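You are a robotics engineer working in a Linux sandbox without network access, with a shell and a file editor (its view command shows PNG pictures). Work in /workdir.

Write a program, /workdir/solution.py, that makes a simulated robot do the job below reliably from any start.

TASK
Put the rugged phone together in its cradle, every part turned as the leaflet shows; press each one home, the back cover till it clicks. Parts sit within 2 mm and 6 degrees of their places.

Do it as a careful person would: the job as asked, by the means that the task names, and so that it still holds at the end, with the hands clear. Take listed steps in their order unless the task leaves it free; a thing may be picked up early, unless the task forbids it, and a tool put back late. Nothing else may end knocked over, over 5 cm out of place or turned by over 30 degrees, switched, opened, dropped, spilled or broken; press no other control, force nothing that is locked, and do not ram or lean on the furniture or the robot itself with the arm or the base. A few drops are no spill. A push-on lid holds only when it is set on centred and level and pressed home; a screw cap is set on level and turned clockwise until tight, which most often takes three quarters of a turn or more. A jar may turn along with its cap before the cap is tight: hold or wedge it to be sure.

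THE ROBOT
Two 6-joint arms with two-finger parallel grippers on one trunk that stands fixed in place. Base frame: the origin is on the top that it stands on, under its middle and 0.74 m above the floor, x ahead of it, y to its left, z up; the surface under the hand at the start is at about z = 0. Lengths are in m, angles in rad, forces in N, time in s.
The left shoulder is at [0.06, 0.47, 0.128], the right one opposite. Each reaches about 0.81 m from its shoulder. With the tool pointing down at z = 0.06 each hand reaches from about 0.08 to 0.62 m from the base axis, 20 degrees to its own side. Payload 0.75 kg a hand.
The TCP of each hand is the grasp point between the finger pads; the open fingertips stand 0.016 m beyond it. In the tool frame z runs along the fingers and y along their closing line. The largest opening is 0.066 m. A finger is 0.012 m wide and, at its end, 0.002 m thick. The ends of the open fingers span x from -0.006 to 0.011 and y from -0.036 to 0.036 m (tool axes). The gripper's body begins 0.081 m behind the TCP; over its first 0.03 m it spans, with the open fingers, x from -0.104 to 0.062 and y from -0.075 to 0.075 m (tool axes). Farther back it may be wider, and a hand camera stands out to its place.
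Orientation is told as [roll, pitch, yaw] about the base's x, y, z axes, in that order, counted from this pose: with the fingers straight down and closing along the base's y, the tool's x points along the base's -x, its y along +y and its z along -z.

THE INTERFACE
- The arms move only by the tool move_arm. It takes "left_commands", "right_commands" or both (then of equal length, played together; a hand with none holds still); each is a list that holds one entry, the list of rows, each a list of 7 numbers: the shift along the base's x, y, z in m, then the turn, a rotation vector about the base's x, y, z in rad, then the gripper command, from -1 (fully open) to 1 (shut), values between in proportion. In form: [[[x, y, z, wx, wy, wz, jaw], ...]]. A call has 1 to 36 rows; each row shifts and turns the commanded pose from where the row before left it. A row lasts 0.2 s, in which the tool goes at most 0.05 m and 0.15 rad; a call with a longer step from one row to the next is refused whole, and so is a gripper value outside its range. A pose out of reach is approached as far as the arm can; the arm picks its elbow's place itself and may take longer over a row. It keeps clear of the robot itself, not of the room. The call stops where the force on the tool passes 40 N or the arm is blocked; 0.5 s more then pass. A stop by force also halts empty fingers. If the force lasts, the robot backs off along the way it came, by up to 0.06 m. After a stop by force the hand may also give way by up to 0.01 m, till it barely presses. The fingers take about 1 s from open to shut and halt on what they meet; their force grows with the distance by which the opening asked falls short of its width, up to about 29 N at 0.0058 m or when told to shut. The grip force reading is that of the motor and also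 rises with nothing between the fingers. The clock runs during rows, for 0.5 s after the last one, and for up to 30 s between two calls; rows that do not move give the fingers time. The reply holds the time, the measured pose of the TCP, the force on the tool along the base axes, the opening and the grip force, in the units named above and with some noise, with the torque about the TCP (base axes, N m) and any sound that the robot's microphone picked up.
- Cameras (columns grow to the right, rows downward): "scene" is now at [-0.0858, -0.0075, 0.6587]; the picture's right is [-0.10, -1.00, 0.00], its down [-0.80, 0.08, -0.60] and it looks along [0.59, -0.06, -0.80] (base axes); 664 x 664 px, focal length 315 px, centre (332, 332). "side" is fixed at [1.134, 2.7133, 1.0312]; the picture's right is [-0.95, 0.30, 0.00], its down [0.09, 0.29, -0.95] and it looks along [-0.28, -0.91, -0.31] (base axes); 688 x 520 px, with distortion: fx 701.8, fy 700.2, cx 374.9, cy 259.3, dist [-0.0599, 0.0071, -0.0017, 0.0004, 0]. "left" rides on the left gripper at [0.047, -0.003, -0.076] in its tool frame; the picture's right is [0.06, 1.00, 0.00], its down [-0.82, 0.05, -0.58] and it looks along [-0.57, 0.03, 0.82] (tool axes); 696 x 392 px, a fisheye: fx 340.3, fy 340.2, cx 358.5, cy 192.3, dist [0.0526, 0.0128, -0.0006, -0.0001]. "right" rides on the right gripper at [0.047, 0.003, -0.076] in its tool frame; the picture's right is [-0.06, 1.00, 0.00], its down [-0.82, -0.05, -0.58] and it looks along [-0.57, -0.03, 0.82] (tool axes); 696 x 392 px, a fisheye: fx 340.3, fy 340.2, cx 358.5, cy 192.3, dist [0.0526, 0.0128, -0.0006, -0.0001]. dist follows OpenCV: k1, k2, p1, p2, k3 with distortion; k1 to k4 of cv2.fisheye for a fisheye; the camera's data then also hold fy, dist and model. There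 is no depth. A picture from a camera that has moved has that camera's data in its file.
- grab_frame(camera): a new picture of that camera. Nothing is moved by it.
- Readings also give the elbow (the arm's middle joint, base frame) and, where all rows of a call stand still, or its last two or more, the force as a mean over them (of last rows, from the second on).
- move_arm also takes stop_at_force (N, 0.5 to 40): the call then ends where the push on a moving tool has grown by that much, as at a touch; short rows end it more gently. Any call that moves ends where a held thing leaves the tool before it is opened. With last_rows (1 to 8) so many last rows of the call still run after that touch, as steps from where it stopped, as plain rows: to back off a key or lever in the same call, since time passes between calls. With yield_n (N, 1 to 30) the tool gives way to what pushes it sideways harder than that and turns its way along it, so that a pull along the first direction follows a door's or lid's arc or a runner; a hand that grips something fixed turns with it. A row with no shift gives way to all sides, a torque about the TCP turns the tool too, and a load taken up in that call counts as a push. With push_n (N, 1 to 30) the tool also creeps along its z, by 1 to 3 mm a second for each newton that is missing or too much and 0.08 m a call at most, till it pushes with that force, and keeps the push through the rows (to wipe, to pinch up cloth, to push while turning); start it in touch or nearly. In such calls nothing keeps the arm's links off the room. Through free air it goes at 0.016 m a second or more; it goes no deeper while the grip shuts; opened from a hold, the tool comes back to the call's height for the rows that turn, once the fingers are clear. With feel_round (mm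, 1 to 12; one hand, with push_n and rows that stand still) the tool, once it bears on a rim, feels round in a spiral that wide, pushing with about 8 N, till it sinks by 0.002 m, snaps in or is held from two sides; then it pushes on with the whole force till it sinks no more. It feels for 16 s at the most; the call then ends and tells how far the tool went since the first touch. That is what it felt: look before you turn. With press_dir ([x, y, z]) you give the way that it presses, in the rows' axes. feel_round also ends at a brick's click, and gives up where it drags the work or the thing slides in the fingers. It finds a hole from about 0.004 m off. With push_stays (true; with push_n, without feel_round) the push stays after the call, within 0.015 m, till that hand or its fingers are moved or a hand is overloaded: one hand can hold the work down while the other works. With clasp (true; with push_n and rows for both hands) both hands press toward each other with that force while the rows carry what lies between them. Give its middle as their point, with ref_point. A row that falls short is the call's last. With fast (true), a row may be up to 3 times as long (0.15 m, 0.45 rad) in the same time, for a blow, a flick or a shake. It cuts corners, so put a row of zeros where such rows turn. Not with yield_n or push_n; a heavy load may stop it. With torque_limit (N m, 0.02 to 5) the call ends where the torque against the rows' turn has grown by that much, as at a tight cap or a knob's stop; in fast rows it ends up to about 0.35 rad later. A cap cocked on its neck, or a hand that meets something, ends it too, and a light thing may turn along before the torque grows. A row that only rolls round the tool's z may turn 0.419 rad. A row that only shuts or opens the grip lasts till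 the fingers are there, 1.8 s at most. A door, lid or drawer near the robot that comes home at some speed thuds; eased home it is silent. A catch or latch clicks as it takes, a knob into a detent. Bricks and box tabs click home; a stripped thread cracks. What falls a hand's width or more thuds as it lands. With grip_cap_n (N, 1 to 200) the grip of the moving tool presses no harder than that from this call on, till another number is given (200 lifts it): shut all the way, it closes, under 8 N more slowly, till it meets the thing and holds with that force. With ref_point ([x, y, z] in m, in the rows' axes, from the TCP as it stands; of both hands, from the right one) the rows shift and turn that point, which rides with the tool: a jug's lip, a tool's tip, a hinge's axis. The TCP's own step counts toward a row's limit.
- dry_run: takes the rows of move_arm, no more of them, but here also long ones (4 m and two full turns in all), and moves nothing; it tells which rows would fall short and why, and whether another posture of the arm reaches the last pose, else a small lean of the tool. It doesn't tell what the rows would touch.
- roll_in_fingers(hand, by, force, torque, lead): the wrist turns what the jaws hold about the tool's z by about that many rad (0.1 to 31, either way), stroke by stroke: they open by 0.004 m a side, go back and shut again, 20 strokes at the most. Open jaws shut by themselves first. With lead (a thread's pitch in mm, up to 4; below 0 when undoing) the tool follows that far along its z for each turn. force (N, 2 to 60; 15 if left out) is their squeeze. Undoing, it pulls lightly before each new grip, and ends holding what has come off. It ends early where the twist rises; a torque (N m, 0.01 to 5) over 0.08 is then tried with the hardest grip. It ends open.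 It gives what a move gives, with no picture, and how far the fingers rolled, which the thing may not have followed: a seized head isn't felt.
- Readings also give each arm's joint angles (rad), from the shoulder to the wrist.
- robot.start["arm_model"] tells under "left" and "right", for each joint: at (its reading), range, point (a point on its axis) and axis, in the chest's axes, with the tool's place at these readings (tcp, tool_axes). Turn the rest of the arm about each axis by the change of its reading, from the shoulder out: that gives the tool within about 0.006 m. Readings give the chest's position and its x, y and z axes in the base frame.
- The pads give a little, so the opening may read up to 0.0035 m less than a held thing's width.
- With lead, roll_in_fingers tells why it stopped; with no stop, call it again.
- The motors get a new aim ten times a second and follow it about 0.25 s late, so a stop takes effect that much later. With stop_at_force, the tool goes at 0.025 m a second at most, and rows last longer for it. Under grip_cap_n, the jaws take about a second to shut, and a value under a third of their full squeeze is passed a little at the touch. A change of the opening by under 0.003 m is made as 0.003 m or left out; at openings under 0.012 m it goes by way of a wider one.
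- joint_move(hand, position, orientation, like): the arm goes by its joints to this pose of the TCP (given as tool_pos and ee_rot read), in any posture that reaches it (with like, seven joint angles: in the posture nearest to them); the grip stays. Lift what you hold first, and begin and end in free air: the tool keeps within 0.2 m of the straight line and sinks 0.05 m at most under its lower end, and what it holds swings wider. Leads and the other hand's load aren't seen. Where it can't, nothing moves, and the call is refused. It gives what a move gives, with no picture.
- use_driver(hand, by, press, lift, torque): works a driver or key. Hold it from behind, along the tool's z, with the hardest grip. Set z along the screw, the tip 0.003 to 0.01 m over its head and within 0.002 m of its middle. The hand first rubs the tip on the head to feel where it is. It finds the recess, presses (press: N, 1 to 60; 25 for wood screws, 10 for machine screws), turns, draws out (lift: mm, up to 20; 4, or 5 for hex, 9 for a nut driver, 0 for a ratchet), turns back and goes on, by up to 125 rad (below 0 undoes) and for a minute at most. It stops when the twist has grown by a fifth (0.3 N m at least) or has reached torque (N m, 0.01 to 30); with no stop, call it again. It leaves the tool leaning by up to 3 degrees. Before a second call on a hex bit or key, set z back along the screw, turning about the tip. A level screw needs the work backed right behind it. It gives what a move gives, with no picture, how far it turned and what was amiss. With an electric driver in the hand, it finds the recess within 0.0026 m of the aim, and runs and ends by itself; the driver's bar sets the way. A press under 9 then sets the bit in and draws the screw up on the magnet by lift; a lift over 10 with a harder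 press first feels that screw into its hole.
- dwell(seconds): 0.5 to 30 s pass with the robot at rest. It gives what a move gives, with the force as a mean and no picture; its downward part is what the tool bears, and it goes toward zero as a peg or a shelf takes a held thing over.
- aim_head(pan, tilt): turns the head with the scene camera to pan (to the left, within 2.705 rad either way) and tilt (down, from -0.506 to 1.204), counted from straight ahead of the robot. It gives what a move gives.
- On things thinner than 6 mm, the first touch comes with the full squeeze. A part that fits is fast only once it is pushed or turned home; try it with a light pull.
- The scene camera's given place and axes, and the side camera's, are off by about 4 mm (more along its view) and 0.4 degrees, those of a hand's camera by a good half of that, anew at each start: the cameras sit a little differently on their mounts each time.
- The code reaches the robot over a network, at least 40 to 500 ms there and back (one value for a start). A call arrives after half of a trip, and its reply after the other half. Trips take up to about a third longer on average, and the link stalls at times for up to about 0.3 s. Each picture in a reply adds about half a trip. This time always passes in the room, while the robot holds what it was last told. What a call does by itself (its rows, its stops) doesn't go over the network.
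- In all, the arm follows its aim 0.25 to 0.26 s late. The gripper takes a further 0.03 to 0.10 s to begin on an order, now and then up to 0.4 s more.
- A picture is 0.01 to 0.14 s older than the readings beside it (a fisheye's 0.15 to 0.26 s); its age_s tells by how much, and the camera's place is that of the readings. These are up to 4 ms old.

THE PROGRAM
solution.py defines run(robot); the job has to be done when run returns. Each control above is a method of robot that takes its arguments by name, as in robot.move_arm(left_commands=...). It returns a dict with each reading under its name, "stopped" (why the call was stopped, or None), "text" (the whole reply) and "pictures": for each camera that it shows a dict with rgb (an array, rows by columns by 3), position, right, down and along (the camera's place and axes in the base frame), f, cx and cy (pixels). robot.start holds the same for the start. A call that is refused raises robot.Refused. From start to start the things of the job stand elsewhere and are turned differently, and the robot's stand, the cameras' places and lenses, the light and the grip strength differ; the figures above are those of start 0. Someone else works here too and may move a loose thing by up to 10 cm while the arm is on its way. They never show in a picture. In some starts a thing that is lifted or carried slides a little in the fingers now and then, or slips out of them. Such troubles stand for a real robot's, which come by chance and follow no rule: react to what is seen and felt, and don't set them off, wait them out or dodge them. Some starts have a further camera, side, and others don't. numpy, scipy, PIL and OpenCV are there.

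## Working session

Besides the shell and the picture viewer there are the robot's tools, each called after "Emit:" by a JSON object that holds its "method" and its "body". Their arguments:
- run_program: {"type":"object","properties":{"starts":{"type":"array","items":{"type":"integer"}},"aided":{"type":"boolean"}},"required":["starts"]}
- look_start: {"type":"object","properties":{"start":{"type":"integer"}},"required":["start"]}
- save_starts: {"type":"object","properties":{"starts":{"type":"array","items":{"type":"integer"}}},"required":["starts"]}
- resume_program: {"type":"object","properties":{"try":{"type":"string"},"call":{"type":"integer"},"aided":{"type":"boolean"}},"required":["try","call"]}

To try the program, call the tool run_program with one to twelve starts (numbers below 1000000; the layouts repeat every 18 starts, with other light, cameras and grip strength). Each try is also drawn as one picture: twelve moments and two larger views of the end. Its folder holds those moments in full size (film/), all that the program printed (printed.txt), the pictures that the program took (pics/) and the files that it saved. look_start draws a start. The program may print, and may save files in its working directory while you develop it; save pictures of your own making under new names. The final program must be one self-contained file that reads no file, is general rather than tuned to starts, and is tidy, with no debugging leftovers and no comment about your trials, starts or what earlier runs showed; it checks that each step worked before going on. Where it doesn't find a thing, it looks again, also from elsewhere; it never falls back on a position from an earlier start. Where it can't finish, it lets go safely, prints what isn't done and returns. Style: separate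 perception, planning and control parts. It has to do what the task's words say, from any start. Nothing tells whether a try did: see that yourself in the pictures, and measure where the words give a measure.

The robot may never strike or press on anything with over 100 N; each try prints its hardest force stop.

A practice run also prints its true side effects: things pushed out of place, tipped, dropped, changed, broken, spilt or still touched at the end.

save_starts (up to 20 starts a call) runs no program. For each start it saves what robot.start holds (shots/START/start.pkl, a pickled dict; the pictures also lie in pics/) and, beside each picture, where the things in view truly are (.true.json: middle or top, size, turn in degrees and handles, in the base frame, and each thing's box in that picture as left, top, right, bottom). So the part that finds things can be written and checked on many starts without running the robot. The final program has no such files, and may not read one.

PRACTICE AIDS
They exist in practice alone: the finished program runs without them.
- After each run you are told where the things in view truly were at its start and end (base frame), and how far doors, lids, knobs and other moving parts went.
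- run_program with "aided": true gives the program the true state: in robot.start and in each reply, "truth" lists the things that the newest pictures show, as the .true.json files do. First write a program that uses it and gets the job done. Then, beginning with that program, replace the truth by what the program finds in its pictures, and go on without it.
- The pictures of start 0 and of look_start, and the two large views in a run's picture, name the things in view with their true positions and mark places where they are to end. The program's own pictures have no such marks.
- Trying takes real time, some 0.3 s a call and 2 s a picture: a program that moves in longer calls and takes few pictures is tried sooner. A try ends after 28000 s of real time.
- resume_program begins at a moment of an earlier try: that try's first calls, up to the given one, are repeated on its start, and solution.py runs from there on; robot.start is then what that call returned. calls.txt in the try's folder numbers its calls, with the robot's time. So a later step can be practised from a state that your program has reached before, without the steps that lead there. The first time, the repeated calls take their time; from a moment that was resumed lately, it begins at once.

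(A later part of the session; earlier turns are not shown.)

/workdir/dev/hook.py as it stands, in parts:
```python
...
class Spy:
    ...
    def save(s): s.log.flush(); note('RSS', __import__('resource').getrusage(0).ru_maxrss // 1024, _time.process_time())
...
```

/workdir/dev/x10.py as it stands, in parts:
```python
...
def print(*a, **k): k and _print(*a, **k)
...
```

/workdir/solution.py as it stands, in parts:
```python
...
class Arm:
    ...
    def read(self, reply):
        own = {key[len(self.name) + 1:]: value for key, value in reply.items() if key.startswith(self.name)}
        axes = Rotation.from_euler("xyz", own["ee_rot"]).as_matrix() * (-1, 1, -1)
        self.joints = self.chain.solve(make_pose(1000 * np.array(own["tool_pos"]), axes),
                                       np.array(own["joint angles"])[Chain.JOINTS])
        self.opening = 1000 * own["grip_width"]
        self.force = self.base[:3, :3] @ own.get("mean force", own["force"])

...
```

```bash
cd /workdir && sed -n 1480,2030p solution.py
```

```text
        outwards, _, up = self.slopes()[1]
        bounds = up[1:3] / outwards[1:3]
        return max([-0.6, *bounds[bounds < 0]]), min([0.6, *bounds[bounds > 0]])

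    def slant(self):
        """The level part, per way down, of the descent that leaves most room to steer."""
        return self.slopes()[0][0, :2] * np.mean(self.cone())

    def over(self, target, height):
        """The pose at a height from which that descent leads to the target."""
        return shifted(target, *(-height * self.slant()), height)

    def hover(self, target, height, turn=0.012):
        """Comes to stand over a pose, with the joints already bearing the way they go down to it."""
        for _ in range(4):
            miss = self.miss(self.over(target, height + 8))
            if np.linalg.norm(miss[:2]) < 2.0 and -6 < miss[2] < 3 and np.linalg.norm(miss[3:]) < turn:
                break
            self.move(self.over(target, height + 8), pace=10)
        ways, miss = self.slopes()[0], self.miss(self.over(target, height))
        outwards = ways[0] @ miss[:3]
        slant = np.mean(self.cone()) + np.array([-0.3, 0.3]) * np.ptp(self.cone())
        miss[:3] += ways[0] * (np.clip(outwards, *sorted(-miss[2] * slant)) - outwards)
        self.follow(self.line(miss, 8.0), rest=2)

    def shift(self, sideways, down):
        """A small step without turning, which the arm makes most evenly. It takes up the waist's play."""
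        start, (ways, rates) = self.joints, self.slopes()
        outwards, across = ways[:2, :2] @ sideways
        way = np.array([np.clip(outwards, *sorted(down * np.array(self.cone()))), across, -down])
        wanted = way @ rates
        if abs(wanted[0]) > 0.0003:
            way[1] += 0.7 * (np.sign(wanted[0]) * self.play.width[0] - self.play.slack[0]) / rates[1, 0]
        turn = self.chain.forward(start)[0][:3, :3] @ self.tips[:3, :3].T
        self.send([np.r_[turn @ (way @ ways), 0, 0, 0] / 2] * 2)
        self.play.update(way @ rates, self.joints - start, wanted)

    def glide(self, target, within=0.3):
        """Sinks to a pose in ever shorter steps, steering sideways on the way, unless it meets something."""
        for _ in range(20):
            miss = self.miss(target)[:3]
            if miss[2] > -within or self.force[2] > TOUCH:
                break
            down, slant = min(4.0, 0.25 - 0.4 * miss[2]), self.slant()
            astray = miss[:2] + slant * miss[2]
            self.shift(slant * down + astray * np.clip(abs(astray), 0.5, 0.9), down)
        return self.miss(target)

    def sink(self, target):
        """Lowers the hand until it bears lightly on something; tells how high over the target that is."""
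        top, sent = self.tips[2, 3], 0.0
        while sent - (top - self.tips[2, 3]) < 2.0 and self.force[2] < TOUCH and sent < 8:
            self.shift(0.5 * self.miss(target)[:2], 0.9)
            sent += 0.9
        return -self.miss(target)[2]

    def rest(self):
        """Puts the aims of shoulder and elbow in the middle of their play, so that the hand cannot slump."""
        slack = self.play.slack.copy()
        self.play.slack[1:3] = 0.0
        self.steer(self.aim(self.joints, np.linspace(slack, self.play.slack, 3)), rest=0)

    def bear(self, force):
        """Winds the joints up or down so that the hand, resting on something, presses straight down."""
        tips, axes, points = self.model.forward(self.joints)
        outwards = self.slopes()[0][0]
        excess = UP * (self.force[2] - force) + 0.7 * outwards * (outwards @ self.force)
        change = excess @ twists(axes, points, tips[:3, 3])[:3] / self.STIFFNESS
        wound = -self.force[2] * twists(axes, points, tips[:3, 3])[2] / self.STIFFNESS
        self.steer(self.aim(self.joints, self.play.slack) + np.linspace(wound, wound + change, 4), rest=3)

    def feel_for_pocket(self):
        self.send([np.zeros(6)] * 2, push_n=5, feel_round=2.5, press_dir=[0.0, 0.0, -1.0])
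        self.send([np.zeros(6)] * 3)
        self.play.doubt()

    def set_opening(self, opening):
        """The fingers go to this opening with the next move."""
        self.jaw = float(np.clip(1 - 2 * opening / FULL_OPENING, -1, 1))

    def open_to(self, opening):
        self.set_opening(opening)
        self.send([np.zeros(6)] * 3)

    def picture(self):
        return self.robot.grab_frame(camera=self.name)["pictures"][self.name]

    def look(self):
        """A new view from the hand, and the covariance of its pose."""
        pose, covariance = self.model.camera(self.joints)
        return hand_view(self.picture(), pose, self.model.mount, self.opening), covariance


# ======================================================================================
# Looking: the moves that serve perception
# ======================================================================================

HEAD_POSES = ((0.0, 0.95), (0.35, 1.1), (-0.35, 0.8))
CALIBRATION_POSES = ((0, 0, 55, 0), (70, 20, 55, 0), (40, 0, 60, 1.4), (70, -10, 60, -1.4))
SURVEY_POSES = ((170, -60, 170), (260, 0, 170), (200, 100, 170), (70, 80, 160))


class Lookout:
    """Takes the hands' cameras to where they see things, and keeps the bench up to date."""

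    def __init__(self, robot, bench):
        self.bench = bench
        base = self.find_base(robot)
        self.arms = [Arm(robot, name, base) for name in ("left", "right")]

    @staticmethod
    def find_base(robot):
        likeness, base = find_cradle(robot.start["pictures"]["scene"])
        for pan, tilt in HEAD_POSES:
            if likeness < LIKE:
                robot.aim_head(pan=pan, tilt=tilt)
                likeness, base = find_cradle(robot.grab_frame(camera="scene")["pictures"]["scene"])
        if likeness < LIKE:
            raise Setback("the cradle is not to be seen")
        return base

    def call_up(self, arm):
        """Clears the bench for one arm."""
        for other in self.arms:
            if other is not arm:
                other.park()

    def look(self, arm, solids=(), untouched=False):
        """A view from the hand. Whatever it shows of the cradle goes into the arm's calibration."""
        view, covariance = arm.look()
        fit = fit_camera(view, covariance, [*self.bench.solids(), *solids], untouched)
        if fit.seen > 15 and fit.agreement > 0.6:
            arm.model.learn(arm.joints, fit)
        return view.at(arm.model.camera(arm.joints)[0])

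    def calibrate(self, arm):
        """Learns where the camera sits by the fingers, and where the hand truly is by the cradle."""
        self.call_up(arm)
        arm.move(downward(0, -15, 130))
        shots = []
        for opening in (16, 40, FULL_OPENING):
            arm.open_to(opening)
            shots.append((arm.picture(), arm.opening))
        arm.model.mount = fit_mount(shots, arm.model.mount).pose
        for x, y, z in ((0, -15, 130), (30, -30, 150), (-20, 10, 110)):
            arm.move(downward(arm.side * x, y, z))
            fit = first_camera_fit(*arm.look())
            if fit.agreement > 0.6:
                break
        else:
            raise Setback(f"the {arm.name} camera does not show the cradle")
        arm.model.learn(arm.joints, fit)
        for x, y, z, yaw in CALIBRATION_POSES:
            arm.move(downward(arm.side * x, y, z, arm.side * yaw), rest=2)
            self.look(arm, untouched=True)

    def survey(self, arm, offset=(0, 0, 0), untouched=False):
        """Views from high over the arm's half of the mat."""
        self.call_up(arm)
        arm.set_opening(FULL_OPENING)
        arm.rise(70)
        views = []
        for x, y, z in np.add(SURVEY_POSES, offset):
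            arm.move(downward(arm.side * x, y, z), rest=2)
            views.append(self.look(arm, untouched=untouched))
        return views

    def take_stock(self):
        views = []
        for arm in self.arms:
            self.calibrate(arm)
            views += self.survey(arm, untouched=True)
        for part, pose in find_parts(views, PARTS).items():
            self.bench.enter(part, pose)

    def circle(self, part, point):
        """Views of a place from three sides."""
        arm, poses = plan_circle(self.arms, point, 60 + 0.3 * part.size[0])
        self.call_up(arm)
        arm.rise(70)
        arm.set_opening(FULL_OPENING)
        views = []
        for pose in poses:
            arm.move(pose, rest=3)
            views.append(self.look(arm))
        return views

    def likely_places(self, part):
        """Where to look for a part: where it last was, where wider views show something like it, and round about."""
        last = [self.bench.places[part][:3, 3]] if part in self.bench.places else []
        yield from last
        for offset in ((0, 0, 0), (-40, 25, -35)):
            views = [view for arm in self.arms for view in self.survey(arm, offset)]
            yield best_match(without(views, self.bench.others(part)), part, MAT_TOP)[1][:3, 3]
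        yield from (point + (*(45 * corner), 0) for point in last for corner in SQUARE)

    def seek(self, part):
        """Finds a part that is not known to lie where it was."""
        for point in self.likely_places(part):
            score = 0.0
            for size in (130, 40):
                views = self.circle(part, point)
                if len(views) < 2:
                    break
                score, pose = find_stray(views, self.bench, part, point, size)
                near, point = np.linalg.norm(pose[:2, 3] - point[:2]) < 15, pose[:3, 3]
                if score < 1.0 or near and score > CREDIBLE:
                    break
            if score > CREDIBLE:
                return self.bench.update(part, pose)
        raise Setback("it is not to be found")

    def locate(self, arm, part, views):
        """Takes one more view of a loose part from near by and fits its pose."""
        views.append(self.look(arm))
        pose, doubt, needed = self.bench.places[part], 1.0, 0.5
        if len(views) == 1 and not tumbled(pose):
            likeness, near = search_near(views, part, pose, 20)
            pose, doubt, needed = (near, 2.0, 0.5) if likeness > LIKE else (pose, 1.0, 0.65)
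        turns = 2 * doubt if part.symmetry and not tumbled(pose) else 0.01
        fit = fit_part(views, part, pose, spread((doubt, doubt, 0.3), (0.1, 0.1, turns)))
        if fit.agreement < needed:
            raise Setback("it does not show where it was")
        as_it_lies = pattern_match(views, part, fit.pose)
        turned_round = pattern_match(views, part, turned(part, fit.pose, np.pi * UP))
        if part.symmetry == 1 and turned_round > as_it_lies + 0.05:
            raise Setback("it lies the other way round")
        self.bench.places[part] = fit.pose
        return fit.pose

    def track_phone(self, view, solids):
        """The phone's pose as this view shows it."""
        fit = fit_phone(view, self.bench.frame, self.bench.seated, solids)
        if fit.agreement < 0.5:
            return self.bench.frame
        self.bench.frame = levelled(fit.pose, 0.0)
        return fit.pose

    def inspect(self, arm, part, doubt=1.0):
        """Looks at a part in its pocket, doubting its height by so much; tells by what step it misses its seat."""
        bench = self.bench
        self.call_up(arm)
        arm.set_opening(FULL_OPENING)
        arm.move(upright(arm.tips, apply(bench.seat(part), (0, 0, part.size[2] + 20))), pace=8, rest=4)
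        view = self.look(arm)
        seat = self.track_phone(view, [(bench.seat(part), part.size)]) @ bench.seats[part]
        others = [(pose, other.size) for other, pose in bench.others(part) if other is not MAIN_BOARD]
        fit = fit_seated(view, part, seat, doubt, others)
        bench.places[part] = bench.seat(part) @ inverse(seat) @ fit.pose
        if fit.agreement < 0.4 or not bench.in_pocket(part):
            raise Setback("it does not lie in its pocket")
        return step_between(seat, fit.pose)


# ======================================================================================
# The job
# ======================================================================================

CARRY = 36.0
ATTEMPTS = 6


@dataclass
class Grip:
    """A part in the hand: its width between the fingers and its pose from the fingertips."""
    part: Part
    width: float
    held: np.ndarray


class Job:
    """Takes the parts into the phone one by one. Only one arm is at work at a time."""

    def __init__(self, robot):
        self.bench = Bench()
        self.lookout = Lookout(robot, self.bench)
        self.arms = self.lookout.arms
        self.arm, self.grip, self.snaps_before, self.failures = self.arms[0], None, 0, Counter()
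        self.board_in_doubt = False

    @property
    def snapped(self):
        """Whether the part that is being put in has been heard to snap home."""
        return sum(arm.snaps for arm in self.arms) > self.snaps_before

    @property
    def holding(self):
        return self.grip is not None and -3.0 < self.arm.opening - self.grip.width < 1.5

    def reach_for(self, part, grasp):
        """Brings the open fingers down around a loose part; gives the part's pose."""
        arm, hold, views = self.arm, grasp.hold, []
        arm.set_opening(grasp.opening)
        arm.move(arm.over(self.bench.places[part] @ hold, 40), rest=2)
        pose = self.lookout.locate(arm, part, views)
        clear = grasp.depth + 3
        for attempt in range(7):
            arm.hover(pose @ hold, max(16, clear + 6))
            arm.glide(arm.over(pose @ hold, clear), 1.5)
            pose = self.lookout.locate(arm, part, views[:1])
            if np.linalg.norm(arm.miss(arm.over(pose @ hold, clear))[:2]) < 2.5:
                arm.glide(shifted(pose @ hold, z=0.2), 0.4)
                arm.rest()
                miss = arm.miss(pose @ hold)
                if np.linalg.norm(miss[:2]) < 1.8 and abs(miss[2]) < 0.7 + 0.15 * attempt:
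                    return pose
                if attempt and miss[2] < -2.0:
                    break
            arm.rise((pose @ hold)[2, 3] + 24)
        raise Setback("the fingers did not get to it")

    def pick(self, part, grasp):
        if grasp is None:
            raise Setback("no hand can take it as it lies")
        arm = self.arm = grasp.arm
        self.lookout.call_up(arm)
        self.failures[grasp.way] += 1
        pose = self.reach_for(part, grasp)
        arm.open_to(0)
        held = inverse(arm.tips) @ pose
        held[1, 3] = 0.0
        if part is not COVER:
            held[:3, :3] = grasp.hold[:3, :3].T
        self.grip = Grip(part, grasp.width, held)
        if not self.holding:
            self.grip = None
            raise Setback("the fingers did not close on it")
        self.failures.clear()
        arm.rise(arm.tips[2, 3] + max(CARRY - part.heights(pose)[0], 14), rest=2)
        self.check_hold()

    def check_hold(self):
        """Finds the part's pose in the fingers; gives the view past it and that pose."""
        arm, grip = self.arm, self.grip
        if not self.holding:
            raise Setback("it has slipped out of the fingers")
        self.bench.places[grip.part] = arm.tips @ grip.held
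        view = self.lookout.look(arm)
        fit = fit_held(view.at(arm.model.mount), grip.part, grip.held)
        if fit.agreement < 0.35:
            raise Setback("it sits askew in the fingers")
        return view, fit.pose

    def release(self):
        arm, grip = self.arm, self.grip
        arm.bear(2.0)
        self.bench.places[grip.part], self.grip = arm.tips @ grip.held, None
        arm.open_to(grip.width + (20 if grip.part is COVER else 12 if grip.part in MODULES else 5.5))
        arm.rise(arm.tips[2, 3] + 16)

    def set_down(self):
        """Lays the held part on a free spot of the mat."""
        arm, part, held = self.arm, self.grip.part, self.grip.held
        arm.rise(arm.tips[2, 3] + CARRY - part.heights(arm.tips @ held)[0])
        holds = laying_holds(part, held)
        spot = free_spot(arm.model, part, arm.tips @ inverse(holds[0]), holds, self.bench.obstacles(part))
        if spot is None:
            raise Setback("there is no room to lay it down")
        target = spot @ holds[0]
        arm.move(arm.over(target, CARRY - MAT_TOP), pace=12)
        arm.hover(target, 12, 0.03)
        arm.glide(shifted(target, z=3))
        arm.sink(target)
        self.release()
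        self.bench.places[part] = levelled(self.bench.places[part], MAT_TOP)

    def set_upright(self, part):
        """Tips a tumbled part over, a quarter turn at a time, until it lies the right way up."""
        for _ in range(4):
            pose = self.bench.places[part]
            if not tumbled(pose):
                return
            self.pick(part, plan_tipping(self.arms, part, pose, self.bench.obstacles(part), self.failures))
            self.set_down()
            self.lookout.seek(part)
        raise Setback("it does not come to lie the right way up")

    def choose_grasp(self, part, goal, ways):
        costs = {way: 25 * self.failures[way] for way in ways}
        return plan_grasp(self.arms, part, self.bench.places[part], goal, self.bench.obstacles(part), costs)

    def fetch(self, part):
        """Takes a part the way it fits into the phone. If it lies badly for that, it goes by way of the mat."""
        self.set_upright(part)
        pose, seat = self.bench.places[part], self.bench.seat(part)
        grasp = self.choose_grasp(part, seat, [fitting_way(part)])
        lies_badly = tilt_of(pose) > 0.03 or pose[2, 3] > RISER_TOP + 1
        awkward = grasp is None or grasp.cramped or part in MODULES and tilt_of(grasp.hold) > 0.1
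        if lies_badly or awkward or self.failures[grasp.way] > 1:
            self.pick(part, self.choose_grasp(part, levelled(pose, MAT_TOP), all_ways(part)))
            self.set_down()
            grasp = self.choose_grasp(part, seat, [fitting_way(part)])
        if self.board_in_doubt:
            self.board_in_doubt = False
            self.recheck(MAIN_BOARD)
        self.pick(part, grasp)

    def push(self, part):
        """Presses ever harder, until the part snaps in or has had all the force it needs."""
        for force in (6, 12, 17, 22) + (26,) * part.snaps + (29, 32, 34) * (part is COVER):
            if not self.snapped:
                self.arm.bear(force)
        self.arm.bear(5.0)

    def touch_down(self, target, held, feel):
        """Lowers the held part onto its seat, feeling for the pocket if need be; tells how far it stands proud."""
        arm, part = self.arm, self.grip.part
        allowance = max(0.0, 1.4 - finger_height(held))
        proud = arm.sink(target) - allowance
        if not self.snapped and (feel or proud > 1.8):
            arm.feel_for_pocket()
            arm.bear(3.0)
            miss = arm.miss(target)
            if np.linalg.norm(miss[:2]) > 3.5:
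                return np.inf
            proud = -miss[2] - allowance
        if part.snaps and not self.snapped:
            self.push(part)
        return proud

    def insert(self):
        """Brings the held part into its pocket. A module may drag the main board along as it meets its socket."""
        arm, part, held, touches = self.arm, self.grip.part, self.grip.held, 0
        self.board_in_doubt = part in MODULES
        arm.move(arm.over(self.bench.seat(part) @ inverse(held), CARRY - part.seat[2]))
        for attempt in range(10):
            arm.hover(self.bench.seat(part) @ inverse(held), 15, 0.4 / np.linalg.norm(part.size[:2] / 2) + 0.002)
            view, held = self.check_hold()
            seat = self.lookout.track_phone(view, [(arm.tips @ held, part.size)]) @ self.bench.seats[part]
            target = seat @ inverse(held)
            arm.glide(shifted(target, z=3.3))
            miss = step_between(arm.tips @ held, seat)
            if np.linalg.norm(miss[:2]) < 0.6 + 0.1 * attempt and miss[2] > -4.0 - 0.3 * attempt:
                proud = self.touch_down(target, held, feel=touches > 0)
                touches += 1
                if self.snapped or proud < 1.5 + 0.3 * touches and (touches > 1 or not part.snaps):
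                    return
                arm.bear(2.0)
            arm.rise(target[2, 3] + 23)
        raise Setback("it did not go into its pocket")

    def press(self, part):
        """Presses a part home with the shut fingers; tells how far above its seat they feel it."""
        arm = self.arm
        spot = upright(arm.tips, apply(self.bench.seat(part), (*part.press_spot, part.size[2])))
        arm.set_opening(0)
        for _ in range(5):
            arm.hover(spot, 12, 0.03)
            if np.linalg.norm(arm.glide(shifted(spot, z=2.5), 0.5)[:2]) < 1.5:
                break
            arm.rise(spot[2, 3] + 20)
        self.push(part)
        height = -arm.miss(spot)[2]
        arm.bear(2.0)
        arm.rise(spot[2, 3] + 12)
        return height

    def secure(self, part, leeway):
        """Makes sure that a part in its pocket is home: by its snap, or else by touch and sight."""
        if not self.snapped:
            self.lookout.inspect(self.arm, part)
            felt = self.press(part)
        if part.snaps and not self.snapped:
            raise Setback("it did not snap in")
        if not part.snaps:
            miss = self.lookout.inspect(self.arm, part)
            if (felt + miss[2]) / 2 > 0.85 + leeway or np.linalg.norm(miss[3:5]) > 0.08:
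                raise Setback("it stands proud of its pocket")

    def let_go(self):
        """Gets the hand empty and clear of the work, whatever it was doing."""
        arm, grip = self.arm, self.grip
        if self.holding and self.snapped:
            self.release()
        elif self.holding:
            self.set_down()
        else:
            if grip is not None:
                self.bench.places[grip.part], self.grip = arm.tips @ grip.held, None
            arm.open_to(arm.opening + 6)
        arm.rise(60)

    def recheck(self, part):
        """Looks whether a part that no latch holds has stayed in its pocket, and puts it back if not."""
        bench, seated = self.bench, self.bench.seated
        self.arm, whole = nearest_arm(self.arms, part.seat), bench.unseat(part)
        try:
            self.arm.rise(40)
            self.lookout.inspect(self.arm, whole, doubt=0.02)
            del bench.places[whole]
        except Setback as setback:
            print(f"The {part.name} needs seeing to: {setback}.")
            self.install(whole, first_attempt=1)
        bench.seated = seated

    def install(self, part, first_attempt=0):
        """Puts a part in. After a setback it is sought anew, and by turns pressed again or taken out again."""
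        if part is COVER:
            for other in [other for other in self.bench.seated if not other.snaps]:
                self.recheck(other)
        self.snaps_before = sum(arm.snaps for arm in self.arms)
        for attempt in range(first_attempt, ATTEMPTS):
            try:
                if attempt or part not in self.bench.places:
                    self.let_go()
                    if not self.snapped:
                        self.lookout.seek(part)
                if not self.snapped and not (attempt % 2 and self.bench.in_pocket(part)):
                    self.fetch(part)
                    self.insert()
                    self.release()
                self.secure(part, leeway=0.15 * attempt)
            except Setback as setback:
                print(f"Setback with the {part.name}: {setback}.")
            else:
                del self.bench.places[part]
                self.bench.seated[part] = self.bench.seats[part]
                return
        raise Failure(f"the {part.name} could not be put in")

    def finish(self):
        """Leaves both hands empty and clear of the phone."""
        for _ in range(3):
            try:
                self.let_go()
                for arm in self.arms:
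                    arm.park()
                return
            except Setback as setback:
                print(f"Setback in clearing the hands: {setback}.")


def run(robot):
    job, to_do = None, list(PARTS)
    try:
        job = Job(robot)
        job.lookout.take_stock()
        while to_do:
            job.install(to_do[0])
            to_do.pop(0)
        print("The phone is together: every part is home and the back cover has clicked.")
    except (Setback, Failure) as reason:
        print(f"Stopping because {reason}. Not put in: {', '.join(part.name for part in to_do)}.")
    if job is not None:
        job.finish()
```

```bash
cd /workdir && cp solution.py keep/final_v2.py && python3 - <<'E'
import ast,re,collections
src=open('solution.py').read()
t=ast.parse(src)
names=collections.Counter(re.findall(r'[A-Za-z_]\w*',src))
for n in ast.walk(t):
    if isinstance(n,(ast.FunctionDef,ast.ClassDef)) and names[n.name]<2: print('unused def',n.name)
    if isinstance(n,ast.Name) and isinstance(n.ctx,ast.Store) and names[n.id]<2: print('unused',n.id,n.lineno)
    if isinstance(n,ast.alias) and names[n.asname or n.name]<2: print('import',n.name)
    if isinstance(n,ast.FunctionDef):
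        used={m.id for m in ast.walk(n) if isinstance(m,ast.Name) and isinstance(m.ctx,ast.Load)}
        for a in n.args.args:
            if a.arg not in used and a.arg!='self': print('arg',n.name,a.arg)
        for m in ast.walk(n):
            if isinstance(m,ast.Name) and isinstance(m.ctx,ast.Store) and m.id not in used and m.id!='_': print('local',n.name,m.id)
E
df -h /workdir | tail -1; md5sum solution.py
```

```text
unused def __getitem__
/dev/vda        252G   16G   67G  19% /
64c7bf78f73c50e3112efe0608f58995  solution.py
```

Emit:
{"method": "run_program", "body": {"starts": [200,201,202,203,204,205]}}

```text
start 200: the program ran to its end; ended at 1447 s after 915 calls; force stops 0; side effects: none; picture: runs/033_start200/film.png
truly, at the start (base frame, m): phone main board middle [0.38, 0.185, 0.02], turned -82.0 degrees; earpiece middle [0.245, 0.245, 0.021], turned -15.0 degrees; earphone socket middle [0.22, -0.14, 0.021], turned -76.0 degrees; loudspeaker middle [0.29, -0.13, 0.021], turned -20.0 degrees; coin motor middle [0.38, -0.075, 0.021], turned -90.0 degrees; rugged battery middle [0.39, -0.005, 0.021], turned -85.0 degrees; shield can middle [0.405, 0.115, 0.02], turned -100.0 degrees; card reader middle [0.38, 0.065, 0.02], turned -78.0 degrees; storage module middle [0.4, 0.245, 0.02], turned -10.0 degrees; main camera middle [0.28, 0.17, 0.022], turned -75.0 degrees; wide camera middle [0.32, 0.235, 0.022], turned -102.0 degrees; front camera middle [0.215, 0.18, 0.021], turned -70.0 degrees; charging board middle [0.385, -0.135, 0.021], turned -100.0 degrees; back cover middle [0.292, -0.259, 0.02], turned 38.0 degrees; phone work board middle [0.305, 0.02, 0.009], turned -90.0 degrees; phone frame middle [0.26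, 0.02, 0.014], turned -90.0 degrees
truly, at the end (base frame, m): phone main board middle [0.259, 0.065, 0.017], turned -90.0 degrees; earpiece middle [0.233, 0.092, 0.018], turned -90.0 degrees; earphone socket middle [0.237, -0.053, 0.018], turned -89.0 degrees; loudspeaker middle [0.277, -0.034, 0.018], turned -89.0 degrees; coin motor middle [0.244, -0.034, 0.018], turned -89.0 degrees; rugged battery middle [0.26, 0.013, 0.018], turned -89.0 degrees; shield can middle [0.276, 0.067, 0.021], turned -90.0 degrees; card reader middle [0.257, 0.067, 0.021], turned -90.0 degrees; storage module middle [0.24, 0.067, 0.021], turned -90.0 degrees; wide camera middle [0.265, 0.093, 0.019], turned -89.0 degrees; front camera middle [0.249, 0.092, 0.018], turned -89.0 degrees; charging board middle [0.271, -0.053, 0.018], turned -90.0 degrees; back cover middle [0.26, 0.02, 0.026], turned -89.0 degrees; yellow small plug middle [0.206, 0.401, 0.009], turned 90.0 degrees; blue flat plug middle [0.213, 0.439, 0.009], turned 90.0 degrees; yellow lead middle [0.347, 0.401, 0.007]
The phone is together: every part is home and the back cover has clicked.

start 201: the program ran to its end; ended at 1923 s after 1146 calls; force stops 0; side effects: none; picture: runs/033_start201/film.png
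truly, at the start (base frame, m): phone main board middle [0.43, 0.135, 0.02], turned -82.0 degrees; earpiece middle [0.295, 0.195, 0.021], turned -15.0 degrees; earphone socket middle [0.27, -0.19, 0.021], turned -76.0 degrees; loudspeaker middle [0.34, -0.18, 0.021], turned -20.0 degrees; coin motor middle [0.43, -0.125, 0.021], turned -90.0 degrees; rugged battery middle [0.44, -0.055, 0.021], turned -85.0 degrees; shield can middle [0.455, 0.065, 0.02], turned -100.0 degrees; storage module middle [0.45, 0.195, 0.02], turned -10.0 degrees; main camera middle [0.33, 0.12, 0.022], turned -75.0 degrees; wide camera middle [0.37, 0.185, 0.022], turned -102.0 degrees; front camera middle [0.265, 0.13, 0.021], turned -70.0 degrees; charging board middle [0.435, -0.185, 0.021], turned -100.0 degrees; back cover middle [0.301, -0.31, 0.02], turned 85.0 degrees; phone frame middle [0.31, -0.03, 0.014], turned -90.0 degrees; phone work board middle [0.355, -0.03, 0.009], turned -90.0 degrees; yellow small plug middle [0.256, 0.351, 0.009], turned 90.0 degrees
truly, at the end (base frame, m): phone main board middle [0.309, 0.014, 0.017], turned -90.0 degrees; earpiece middle [0.283, 0.041, 0.018], turned -90.0 degrees; earphone socket middle [0.287, -0.104, 0.018], turned -89.0 degrees; loudspeaker middle [0.327, -0.085, 0.018], turned -89.0 degrees; coin motor middle [0.294, -0.085, 0.018], turned -90.0 degrees; rugged battery middle [0.31, -0.038, 0.018], turned -89.0 degrees; shield can middle [0.326, 0.016, 0.021], turned -89.0 degrees; card reader middle [0.307, 0.016, 0.021], turned -90.0 degrees; storage module middle [0.29, 0.016, 0.021], turned -89.0 degrees; main camera middle [0.335, 0.042, 0.019], turned -90.0 degrees; wide camera middle [0.316, 0.042, 0.019],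 turned -89.0 degrees; front camera middle [0.3, 0.042, 0.018], turned -90.0 degrees; charging board middle [0.321, -0.104, 0.018], turned -90.0 degrees; back cover middle [0.31, -0.03, 0.026], turned -89.0 degrees; yellow small plug middle [0.256, 0.351, 0.009], turned 90.0 degrees; blue flat plug middle [0.264, 0.389, 0.009], turned 90.0 degrees
The phone is together: every part is home and the back cover has clicked.

start 202: the program ran to its end; ended at 1539 s after 962 calls; force stops 0; side effects: none; picture: runs/033_start202/film.png
truly, at the start (base frame, m): phone main board middle [0.38, 0.185, 0.02], turned -82.0 degrees; earpiece middle [0.245, 0.245, 0.021], turned -15.0 degrees; earphone socket middle [0.22, -0.14, 0.021], turned -76.0 degrees; loudspeaker middle [0.29, -0.13, 0.021], turned -20.0 degrees; coin motor middle [0.38, -0.075, 0.021], turned -90.0 degrees; rugged battery middle [0.39, -0.005, 0.021], turned -85.0 degrees; shield can middle [0.405, 0.115, 0.02], turned -100.0 degrees; card reader middle [0.38, 0.065, 0.02], turned -78.0 degrees; storage module middle [0.4, 0.245, 0.02], turned -10.0 degrees; main camera middle [0.28, 0.17, 0.022], turned -75.0 degrees; wide camera middle [0.32, 0.235, 0.022], turned -102.0 degrees; front camera middle [0.215, 0.18, 0.021], turned -70.0 degrees; charging board middle [0.385, -0.135, 0.021], turned -100.0 degrees; back cover middle [0.32, -0.235, 0.02], turned 0.0 degrees; phone work board middle [0.305, 0.02, 0.009], turned -90.0 degrees; phone frame middle [0.26, 0.02, 0.014], turned -90.0 degrees
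truly, at the end (base frame, m): phone main board middle [0.259, 0.065, 0.017], turned -90.0 degrees; earpiece middle [0.233, 0.092, 0.018], turned -90.0 degrees; earphone socket middle [0.236, -0.053, 0.018], turned -90.0 degrees; loudspeaker middle [0.276, -0.035, 0.018], turned -90.0 degrees; coin motor middle [0.243, -0.034, 0.018], turned -90.0 degrees; rugged battery middle [0.259, 0.012, 0.018], turned -90.0 degrees; shield can middle [0.276, 0.066, 0.021], turned -90.0 degrees; card reader middle [0.257, 0.066, 0.021], turned -89.0 degrees; storage module middle [0.24, 0.066, 0.021], turned -90.0 degrees; main camera middle [0.285, 0.092, 0.019], turned -89.0 degrees; wide camera middle [0.266, 0.092, 0.019], turned -89.0 degrees; front camera middle [0.25, 0.092, 0.018], turned -90.0 degrees; charging board middle [0.27, -0.054, 0.018], turned -90.0 degrees; back cover middle [0.26, 0.02, 0.026], turned -90.0 degrees; yellow small plug middle [0.206, 0.401, 0.009], turned 90.0 degrees; blue flat plug middle [0.213, 0.439, 0.009], turned 90.0 degrees
The phone is together: every part is home and the back cover has clicked.

start 203: the program ran to its end; ended at 1736 s after 1029 calls; force stops 0; side effects: none; picture: runs/033_start203/film.png
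truly, at the start (base frame, m): phone main board middle [0.38, 0.185, 0.02], turned -82.0 degrees; earpiece middle [0.245, 0.245, 0.021], turned -15.0 degrees; earphone socket middle [0.22, -0.14, 0.021], turned -76.0 degrees; loudspeaker middle [0.29, -0.13, 0.021], turned -20.0 degrees; coin motor middle [0.38, -0.075, 0.021], turned -90.0 degrees; rugged battery middle [0.39, -0.005, 0.021], turned -85.0 degrees; shield can middle [0.405, 0.115, 0.02], turned -100.0 degrees; card reader middle [0.38, 0.065, 0.02], turned -78.0 degrees; storage module middle [0.4, 0.245, 0.02], turned -10.0 degrees; main camera middle [0.28, 0.17, 0.022], turned -75.0 degrees; wide camera middle [0.32, 0.235, 0.022], turned -102.0 degrees; front camera middle [0.215, 0.18, 0.021], turned -70.0 degrees; charging board middle [0.385, -0.135, 0.021], turned -100.0 degrees; back cover middle [0.309, -0.273, 0.02], turned 168.0 degrees; phone work board middle [0.305, 0.02, 0.009], turned -90.0 degrees; phone frame middle [0.26, 0.02, 0.014], turned -90.0 degrees
truly, at the end (base frame, m): phone main board middle [0.259, 0.064, 0.017], turned -90.0 degrees; earpiece middle [0.233, 0.091, 0.018], turned -90.0 degrees; earphone socket middle [0.236, -0.054, 0.018], turned -90.0 degrees; loudspeaker middle [0.276, -0.035, 0.018], turned -90.0 degrees; coin motor middle [0.244, -0.035, 0.018], turned -90.0 degrees; rugged battery middle [0.26, 0.012, 0.018], turned -90.0 degrees; shield can middle [0.276, 0.066, 0.021], turned -90.0 degrees; card reader middle [0.257, 0.066, 0.021], turned -90.0 degrees; storage module middle [0.24, 0.066, 0.021], turned -90.0 degrees; wide camera middle [0.266, 0.092, 0.019], turned -90.0 degrees; front camera middle [0.25, 0.092, 0.018], turned -90.0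 degrees; charging board middle [0.27, -0.054, 0.018], turned -90.0 degrees; back cover middle [0.26, 0.02, 0.026], turned -90.0 degrees; yellow small plug middle [0.206, 0.401, 0.009], turned 90.0 degrees; blue flat plug middle [0.213, 0.439, 0.009], turned 90.0 degrees; yellow lead middle [0.347, 0.401, 0.007]
Setback with the main board: the left arm was stopped: stopped in row 5 (left hand): the held thing left the tool; the commanded pose is now the measured one.
Setback with the battery: the right arm was stopped: stopped in row 8 (right hand): the held thing left the tool; the commanded pose is now the measured one.
The phone is together: every part is home and the back cover has clicked.

start 204: the program ran to its end; ended at 1831 s after 1027 calls; force stops 0; side effects: none; picture: runs/033_start204/film.png
truly, at the start (base frame, m): phone main board middle [0.38, 0.135, 0.02], turned -82.0 degrees; earpiece middle [0.245, 0.195, 0.021], turned -15.0 degrees; earphone socket middle [0.22, -0.19, 0.021], turned -76.0 degrees; loudspeaker middle [0.29, -0.18, 0.021], turned -20.0 degrees; coin motor middle [0.38, -0.125, 0.021], turned -90.0 degrees; rugged battery middle [0.39, -0.055, 0.021], turned -85.0 degrees; shield can middle [0.405, 0.065, 0.02], turned -100.0 degrees; card reader middle [0.38, 0.015, 0.02], turned -78.0 degrees; storage module middle [0.4, 0.195, 0.02], turned -10.0 degrees; main camera middle [0.28, 0.12, 0.022], turned -75.0 degrees; wide camera middle [0.32, 0.185, 0.022], turned -102.0 degrees; front camera middle [0.215, 0.13, 0.021], turned -70.0 degrees; charging board middle [0.385, -0.185, 0.021], turned -100.0 degrees; back cover middle [0.327, -0.265, 0.02], turned -9.0 degrees; phone work board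 middle [0.305, -0.03, 0.009], turned -90.0 degrees; phone frame middle [0.26, -0.03, 0.014], turned -90.0 degrees
truly, at the end (base frame, m): phone main board middle [0.259, 0.015, 0.017], turned -90.0 degrees; earpiece middle [0.233, 0.041, 0.018], turned -90.0 degrees; earphone socket middle [0.237, -0.104, 0.018], turned -90.0 degrees; loudspeaker middle [0.277, -0.085, 0.018], turned -90.0 degrees; coin motor middle [0.244, -0.085, 0.018], turned -90.0 degrees; rugged battery middle [0.26, -0.038, 0.018], turned -90.0 degrees; shield can middle [0.276, 0.016, 0.021], turned -89.0 degrees; card reader middle [0.257, 0.016, 0.021], turned -90.0 degrees; storage module middle [0.24, 0.016, 0.021], turned -89.0 degrees; main camera middle [0.285, 0.042, 0.019], turned -90.0 degrees; wide camera middle [0.266, 0.042, 0.019], turned -89.0 degrees; front camera middle [0.25, 0.042, 0.018], turned -90.0 degrees; charging board middle [0.271, -0.104, 0.018], turned -89.0 degrees; back cover middle [0.26, -0.03, 0.026], turned -89.0 degrees; yellow small plug middle [0.206, 0.351, 0.009], turned 90.0 degrees; blue flat plug middle [0.213, 0.389, 0.009], turned 90.0 degrees
The phone is together: every part is home and the back cover has clicked.

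start 205: the program ran to its end; ended at 1607 s after 1036 calls; force stops 0; side effects: none; picture: runs/033_start205/film.png
truly, at the start (base frame, m): phone main board middle [0.38, 0.185, 0.02], turned -82.0 degrees; earpiece middle [0.245, 0.245, 0.021], turned -15.0 degrees; earphone socket middle [0.22, -0.14, 0.021], turned -76.0 degrees; loudspeaker middle [0.29, -0.13, 0.021], turned -20.0 degrees; coin motor middle [0.38, -0.075, 0.021], turned -90.0 degrees; rugged battery middle [0.39, -0.005, 0.021], turned -85.0 degrees; shield can middle [0.405, 0.115, 0.02], turned -100.0 degrees; card reader middle [0.38, 0.065, 0.02], turned -78.0 degrees; storage module middle [0.4, 0.245, 0.02], turned -10.0 degrees; main camera middle [0.28, 0.17, 0.022], turned -75.0 degrees; wide camera middle [0.32, 0.235, 0.022], turned -102.0 degrees; front camera middle [0.215, 0.18, 0.021], turned -70.0 degrees; charging board middle [0.385, -0.135, 0.021], turned -100.0 degrees; back cover middle [0.209, -0.244, 0.02], turned 155.0 degrees; phone frame middle [0.26, 0.02, 0.014], turned -90.0 degrees; phone work board middle [0.305, 0.02, 0.009], turned -90.0 degrees
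truly, at the end (base frame, m): phone main board middle [0.259, 0.066, 0.017], turned -90.0 degrees; earpiece middle [0.233, 0.093, 0.018], turned -90.0 degrees; earphone socket middle [0.236, -0.053, 0.018], turned -89.0 degrees; loudspeaker middle [0.276, -0.034, 0.018], turned -90.0 degrees; coin motor middle [0.243, -0.034, 0.018], turned -88.0 degrees; rugged battery middle [0.26, 0.013, 0.018], turned -90.0 degrees; shield can middle [0.276, 0.067, 0.021], turned -90.0 degrees; card reader middle [0.257, 0.067, 0.021], turned -90.0 degrees; storage module middle [0.24, 0.067, 0.021], turned -89.0 degrees; main camera middle [0.285, 0.092, 0.019], turned -90.0 degrees; wide camera middle [0.266, 0.092, 0.019], turned -89.0 degrees; front camera middle [0.25, 0.092, 0.018], turned -90.0 degrees; charging board middle [0.27, -0.053, 0.018], turned -90.0 degrees; back cover middle [0.26, 0.02, 0.026], turned -90.0 degrees; yellow small plug middle [0.206, 0.401, 0.009], turned 90.0 degrees; blue flat plug middle [0.214, 0.439, 0.009], turned 90.0 degrees
The phone is together: every part is home and the back cover has clicked.
```

View /workdir/runs/033_start200/film.png

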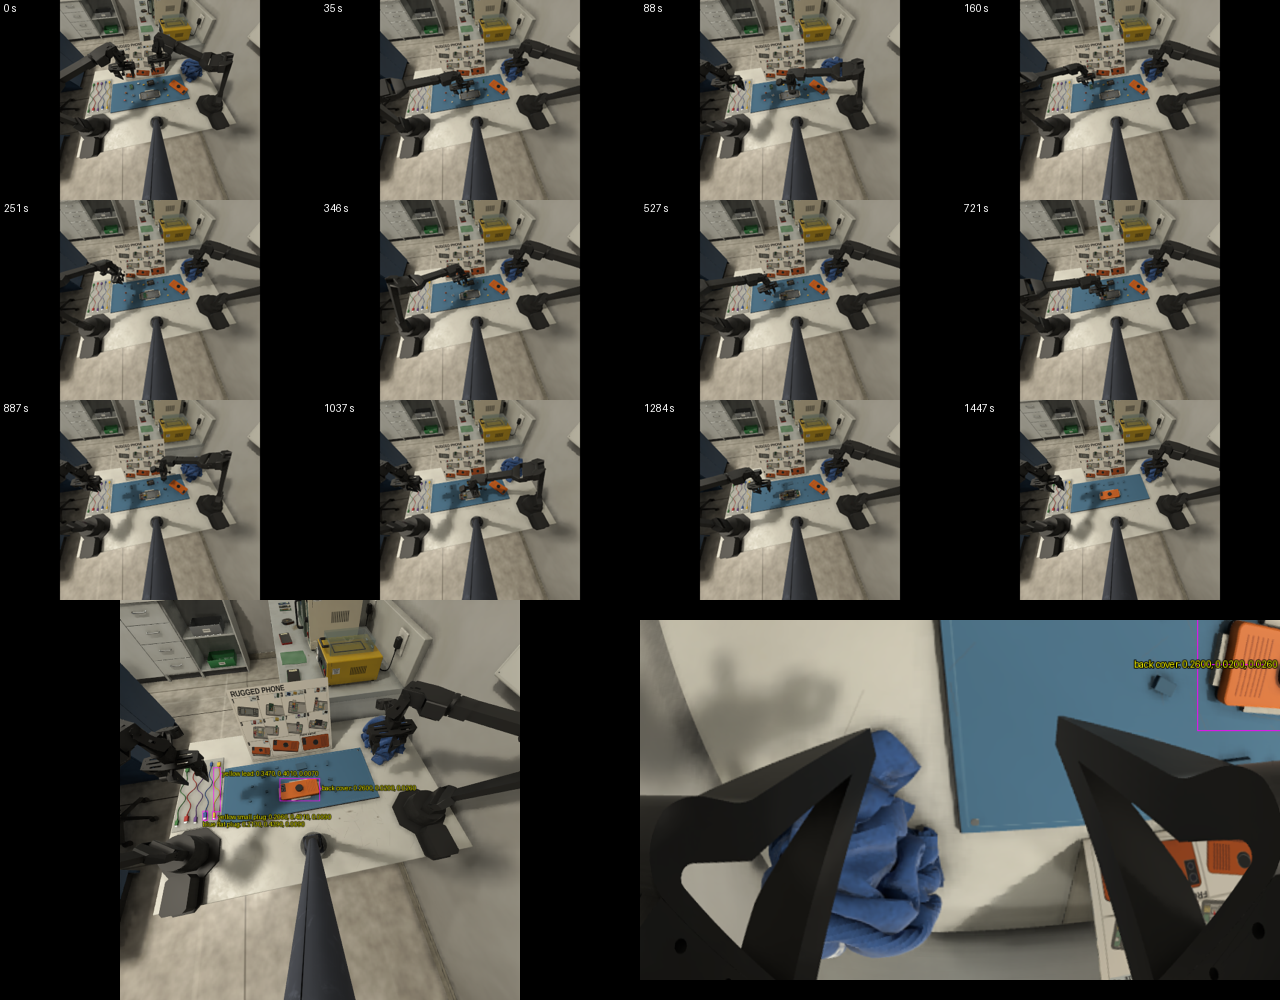

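```bash
cd /workdir; ls runs/033_start200 runs/033_start200/film; ls runs/033_start200/pics | tail -24; ls runs/033_start203/pics | tail -24; tail -5 runs/033_start200/calls.txt | cut -c1-200
```

```text
runs/033_start200:
calls.txt
film
film.png
pics
printed.txt
solution.py

runs/033_start200/film:
00_0s.png
01_35s.png
02_88s.png
03_160s.png
04_251s.png
05_346s.png
06_527s.png
07_721s.png
08_887s.png
09_1037s.png
10_1284s.png
11_1447s.png
884_right.json
884_right.png
899_right.json
899_right.png
906_left.json
906_left.png
908_left.json
908_left.png
914_right.json
914_right.png
916_right.json
916_right.png
918_right.json
918_right.png
926_left.json
926_left.png
931_right.json
931_right.png
937_right.json
937_right.png
946_right.json
946_right.png
950_right.json
950_right.png
888_right.json
888_right.png
900_right.json
900_right.png
917_right.json
917_right.png
919_right.json
919_right.png
921_right.json
921_right.png
923_right.json
923_right.png
930_right.json
930_right.png
943_right.json
943_right.png
956_right.json
956_right.png
966_right.json
966_right.png
969_right.json
969_right.png
987_right.json
987_right.png
911 1432.7 s move_arm
912 1433.9 s move_arm
913 1435.6 s move_arm
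914 1441.6 s move_arm
915 1447.3 s move_arm
```

```bash
cd /workdir && ls runs/033_start203/pics | sort -n | grep png | tail -14 | tr '\n' ' '; python3 - <<'E'
from PIL import Image
import glob,os
def last_left(d):
    fs=sorted(glob.glob(d+'/pics/*.png'),key=lambda f:int(os.path.basename(f).split('_')[0]))
    L=[f for f in fs if f.endswith('left.png')]
    return L[-3:]
ims=[]
for s in (200,203):
    f=last_left(f'runs/033_start{s}'); print(f)
    ims+= f[-3:-1]
W=Image.new('RGB',(696*2,392*2))
for k,f in enumerate(ims): W.paste(Image.open(f),((k%2)*696,(k//2)*392))
W.save('/tmp/chk.png')
E
```

```text
969_right.png 987_right.png 1004_right.png 1010_left.png 1012_left.png 1018_right.png 1020_right.png 1022_right.png 1030_left.png 1035_right.png 1041_right.png 1051_right.png 1055_right.png 1064_right.png ['runs/033_start200/pics/906_left.png', 'runs/033_start200/pics/908_left.png', 'runs/033_start200/pics/926_left.png']
['runs/033_start203/pics/1010_left.png', 'runs/033_start203/pics/1012_left.png', 'runs/033_start203/pics/1030_left.png']
```

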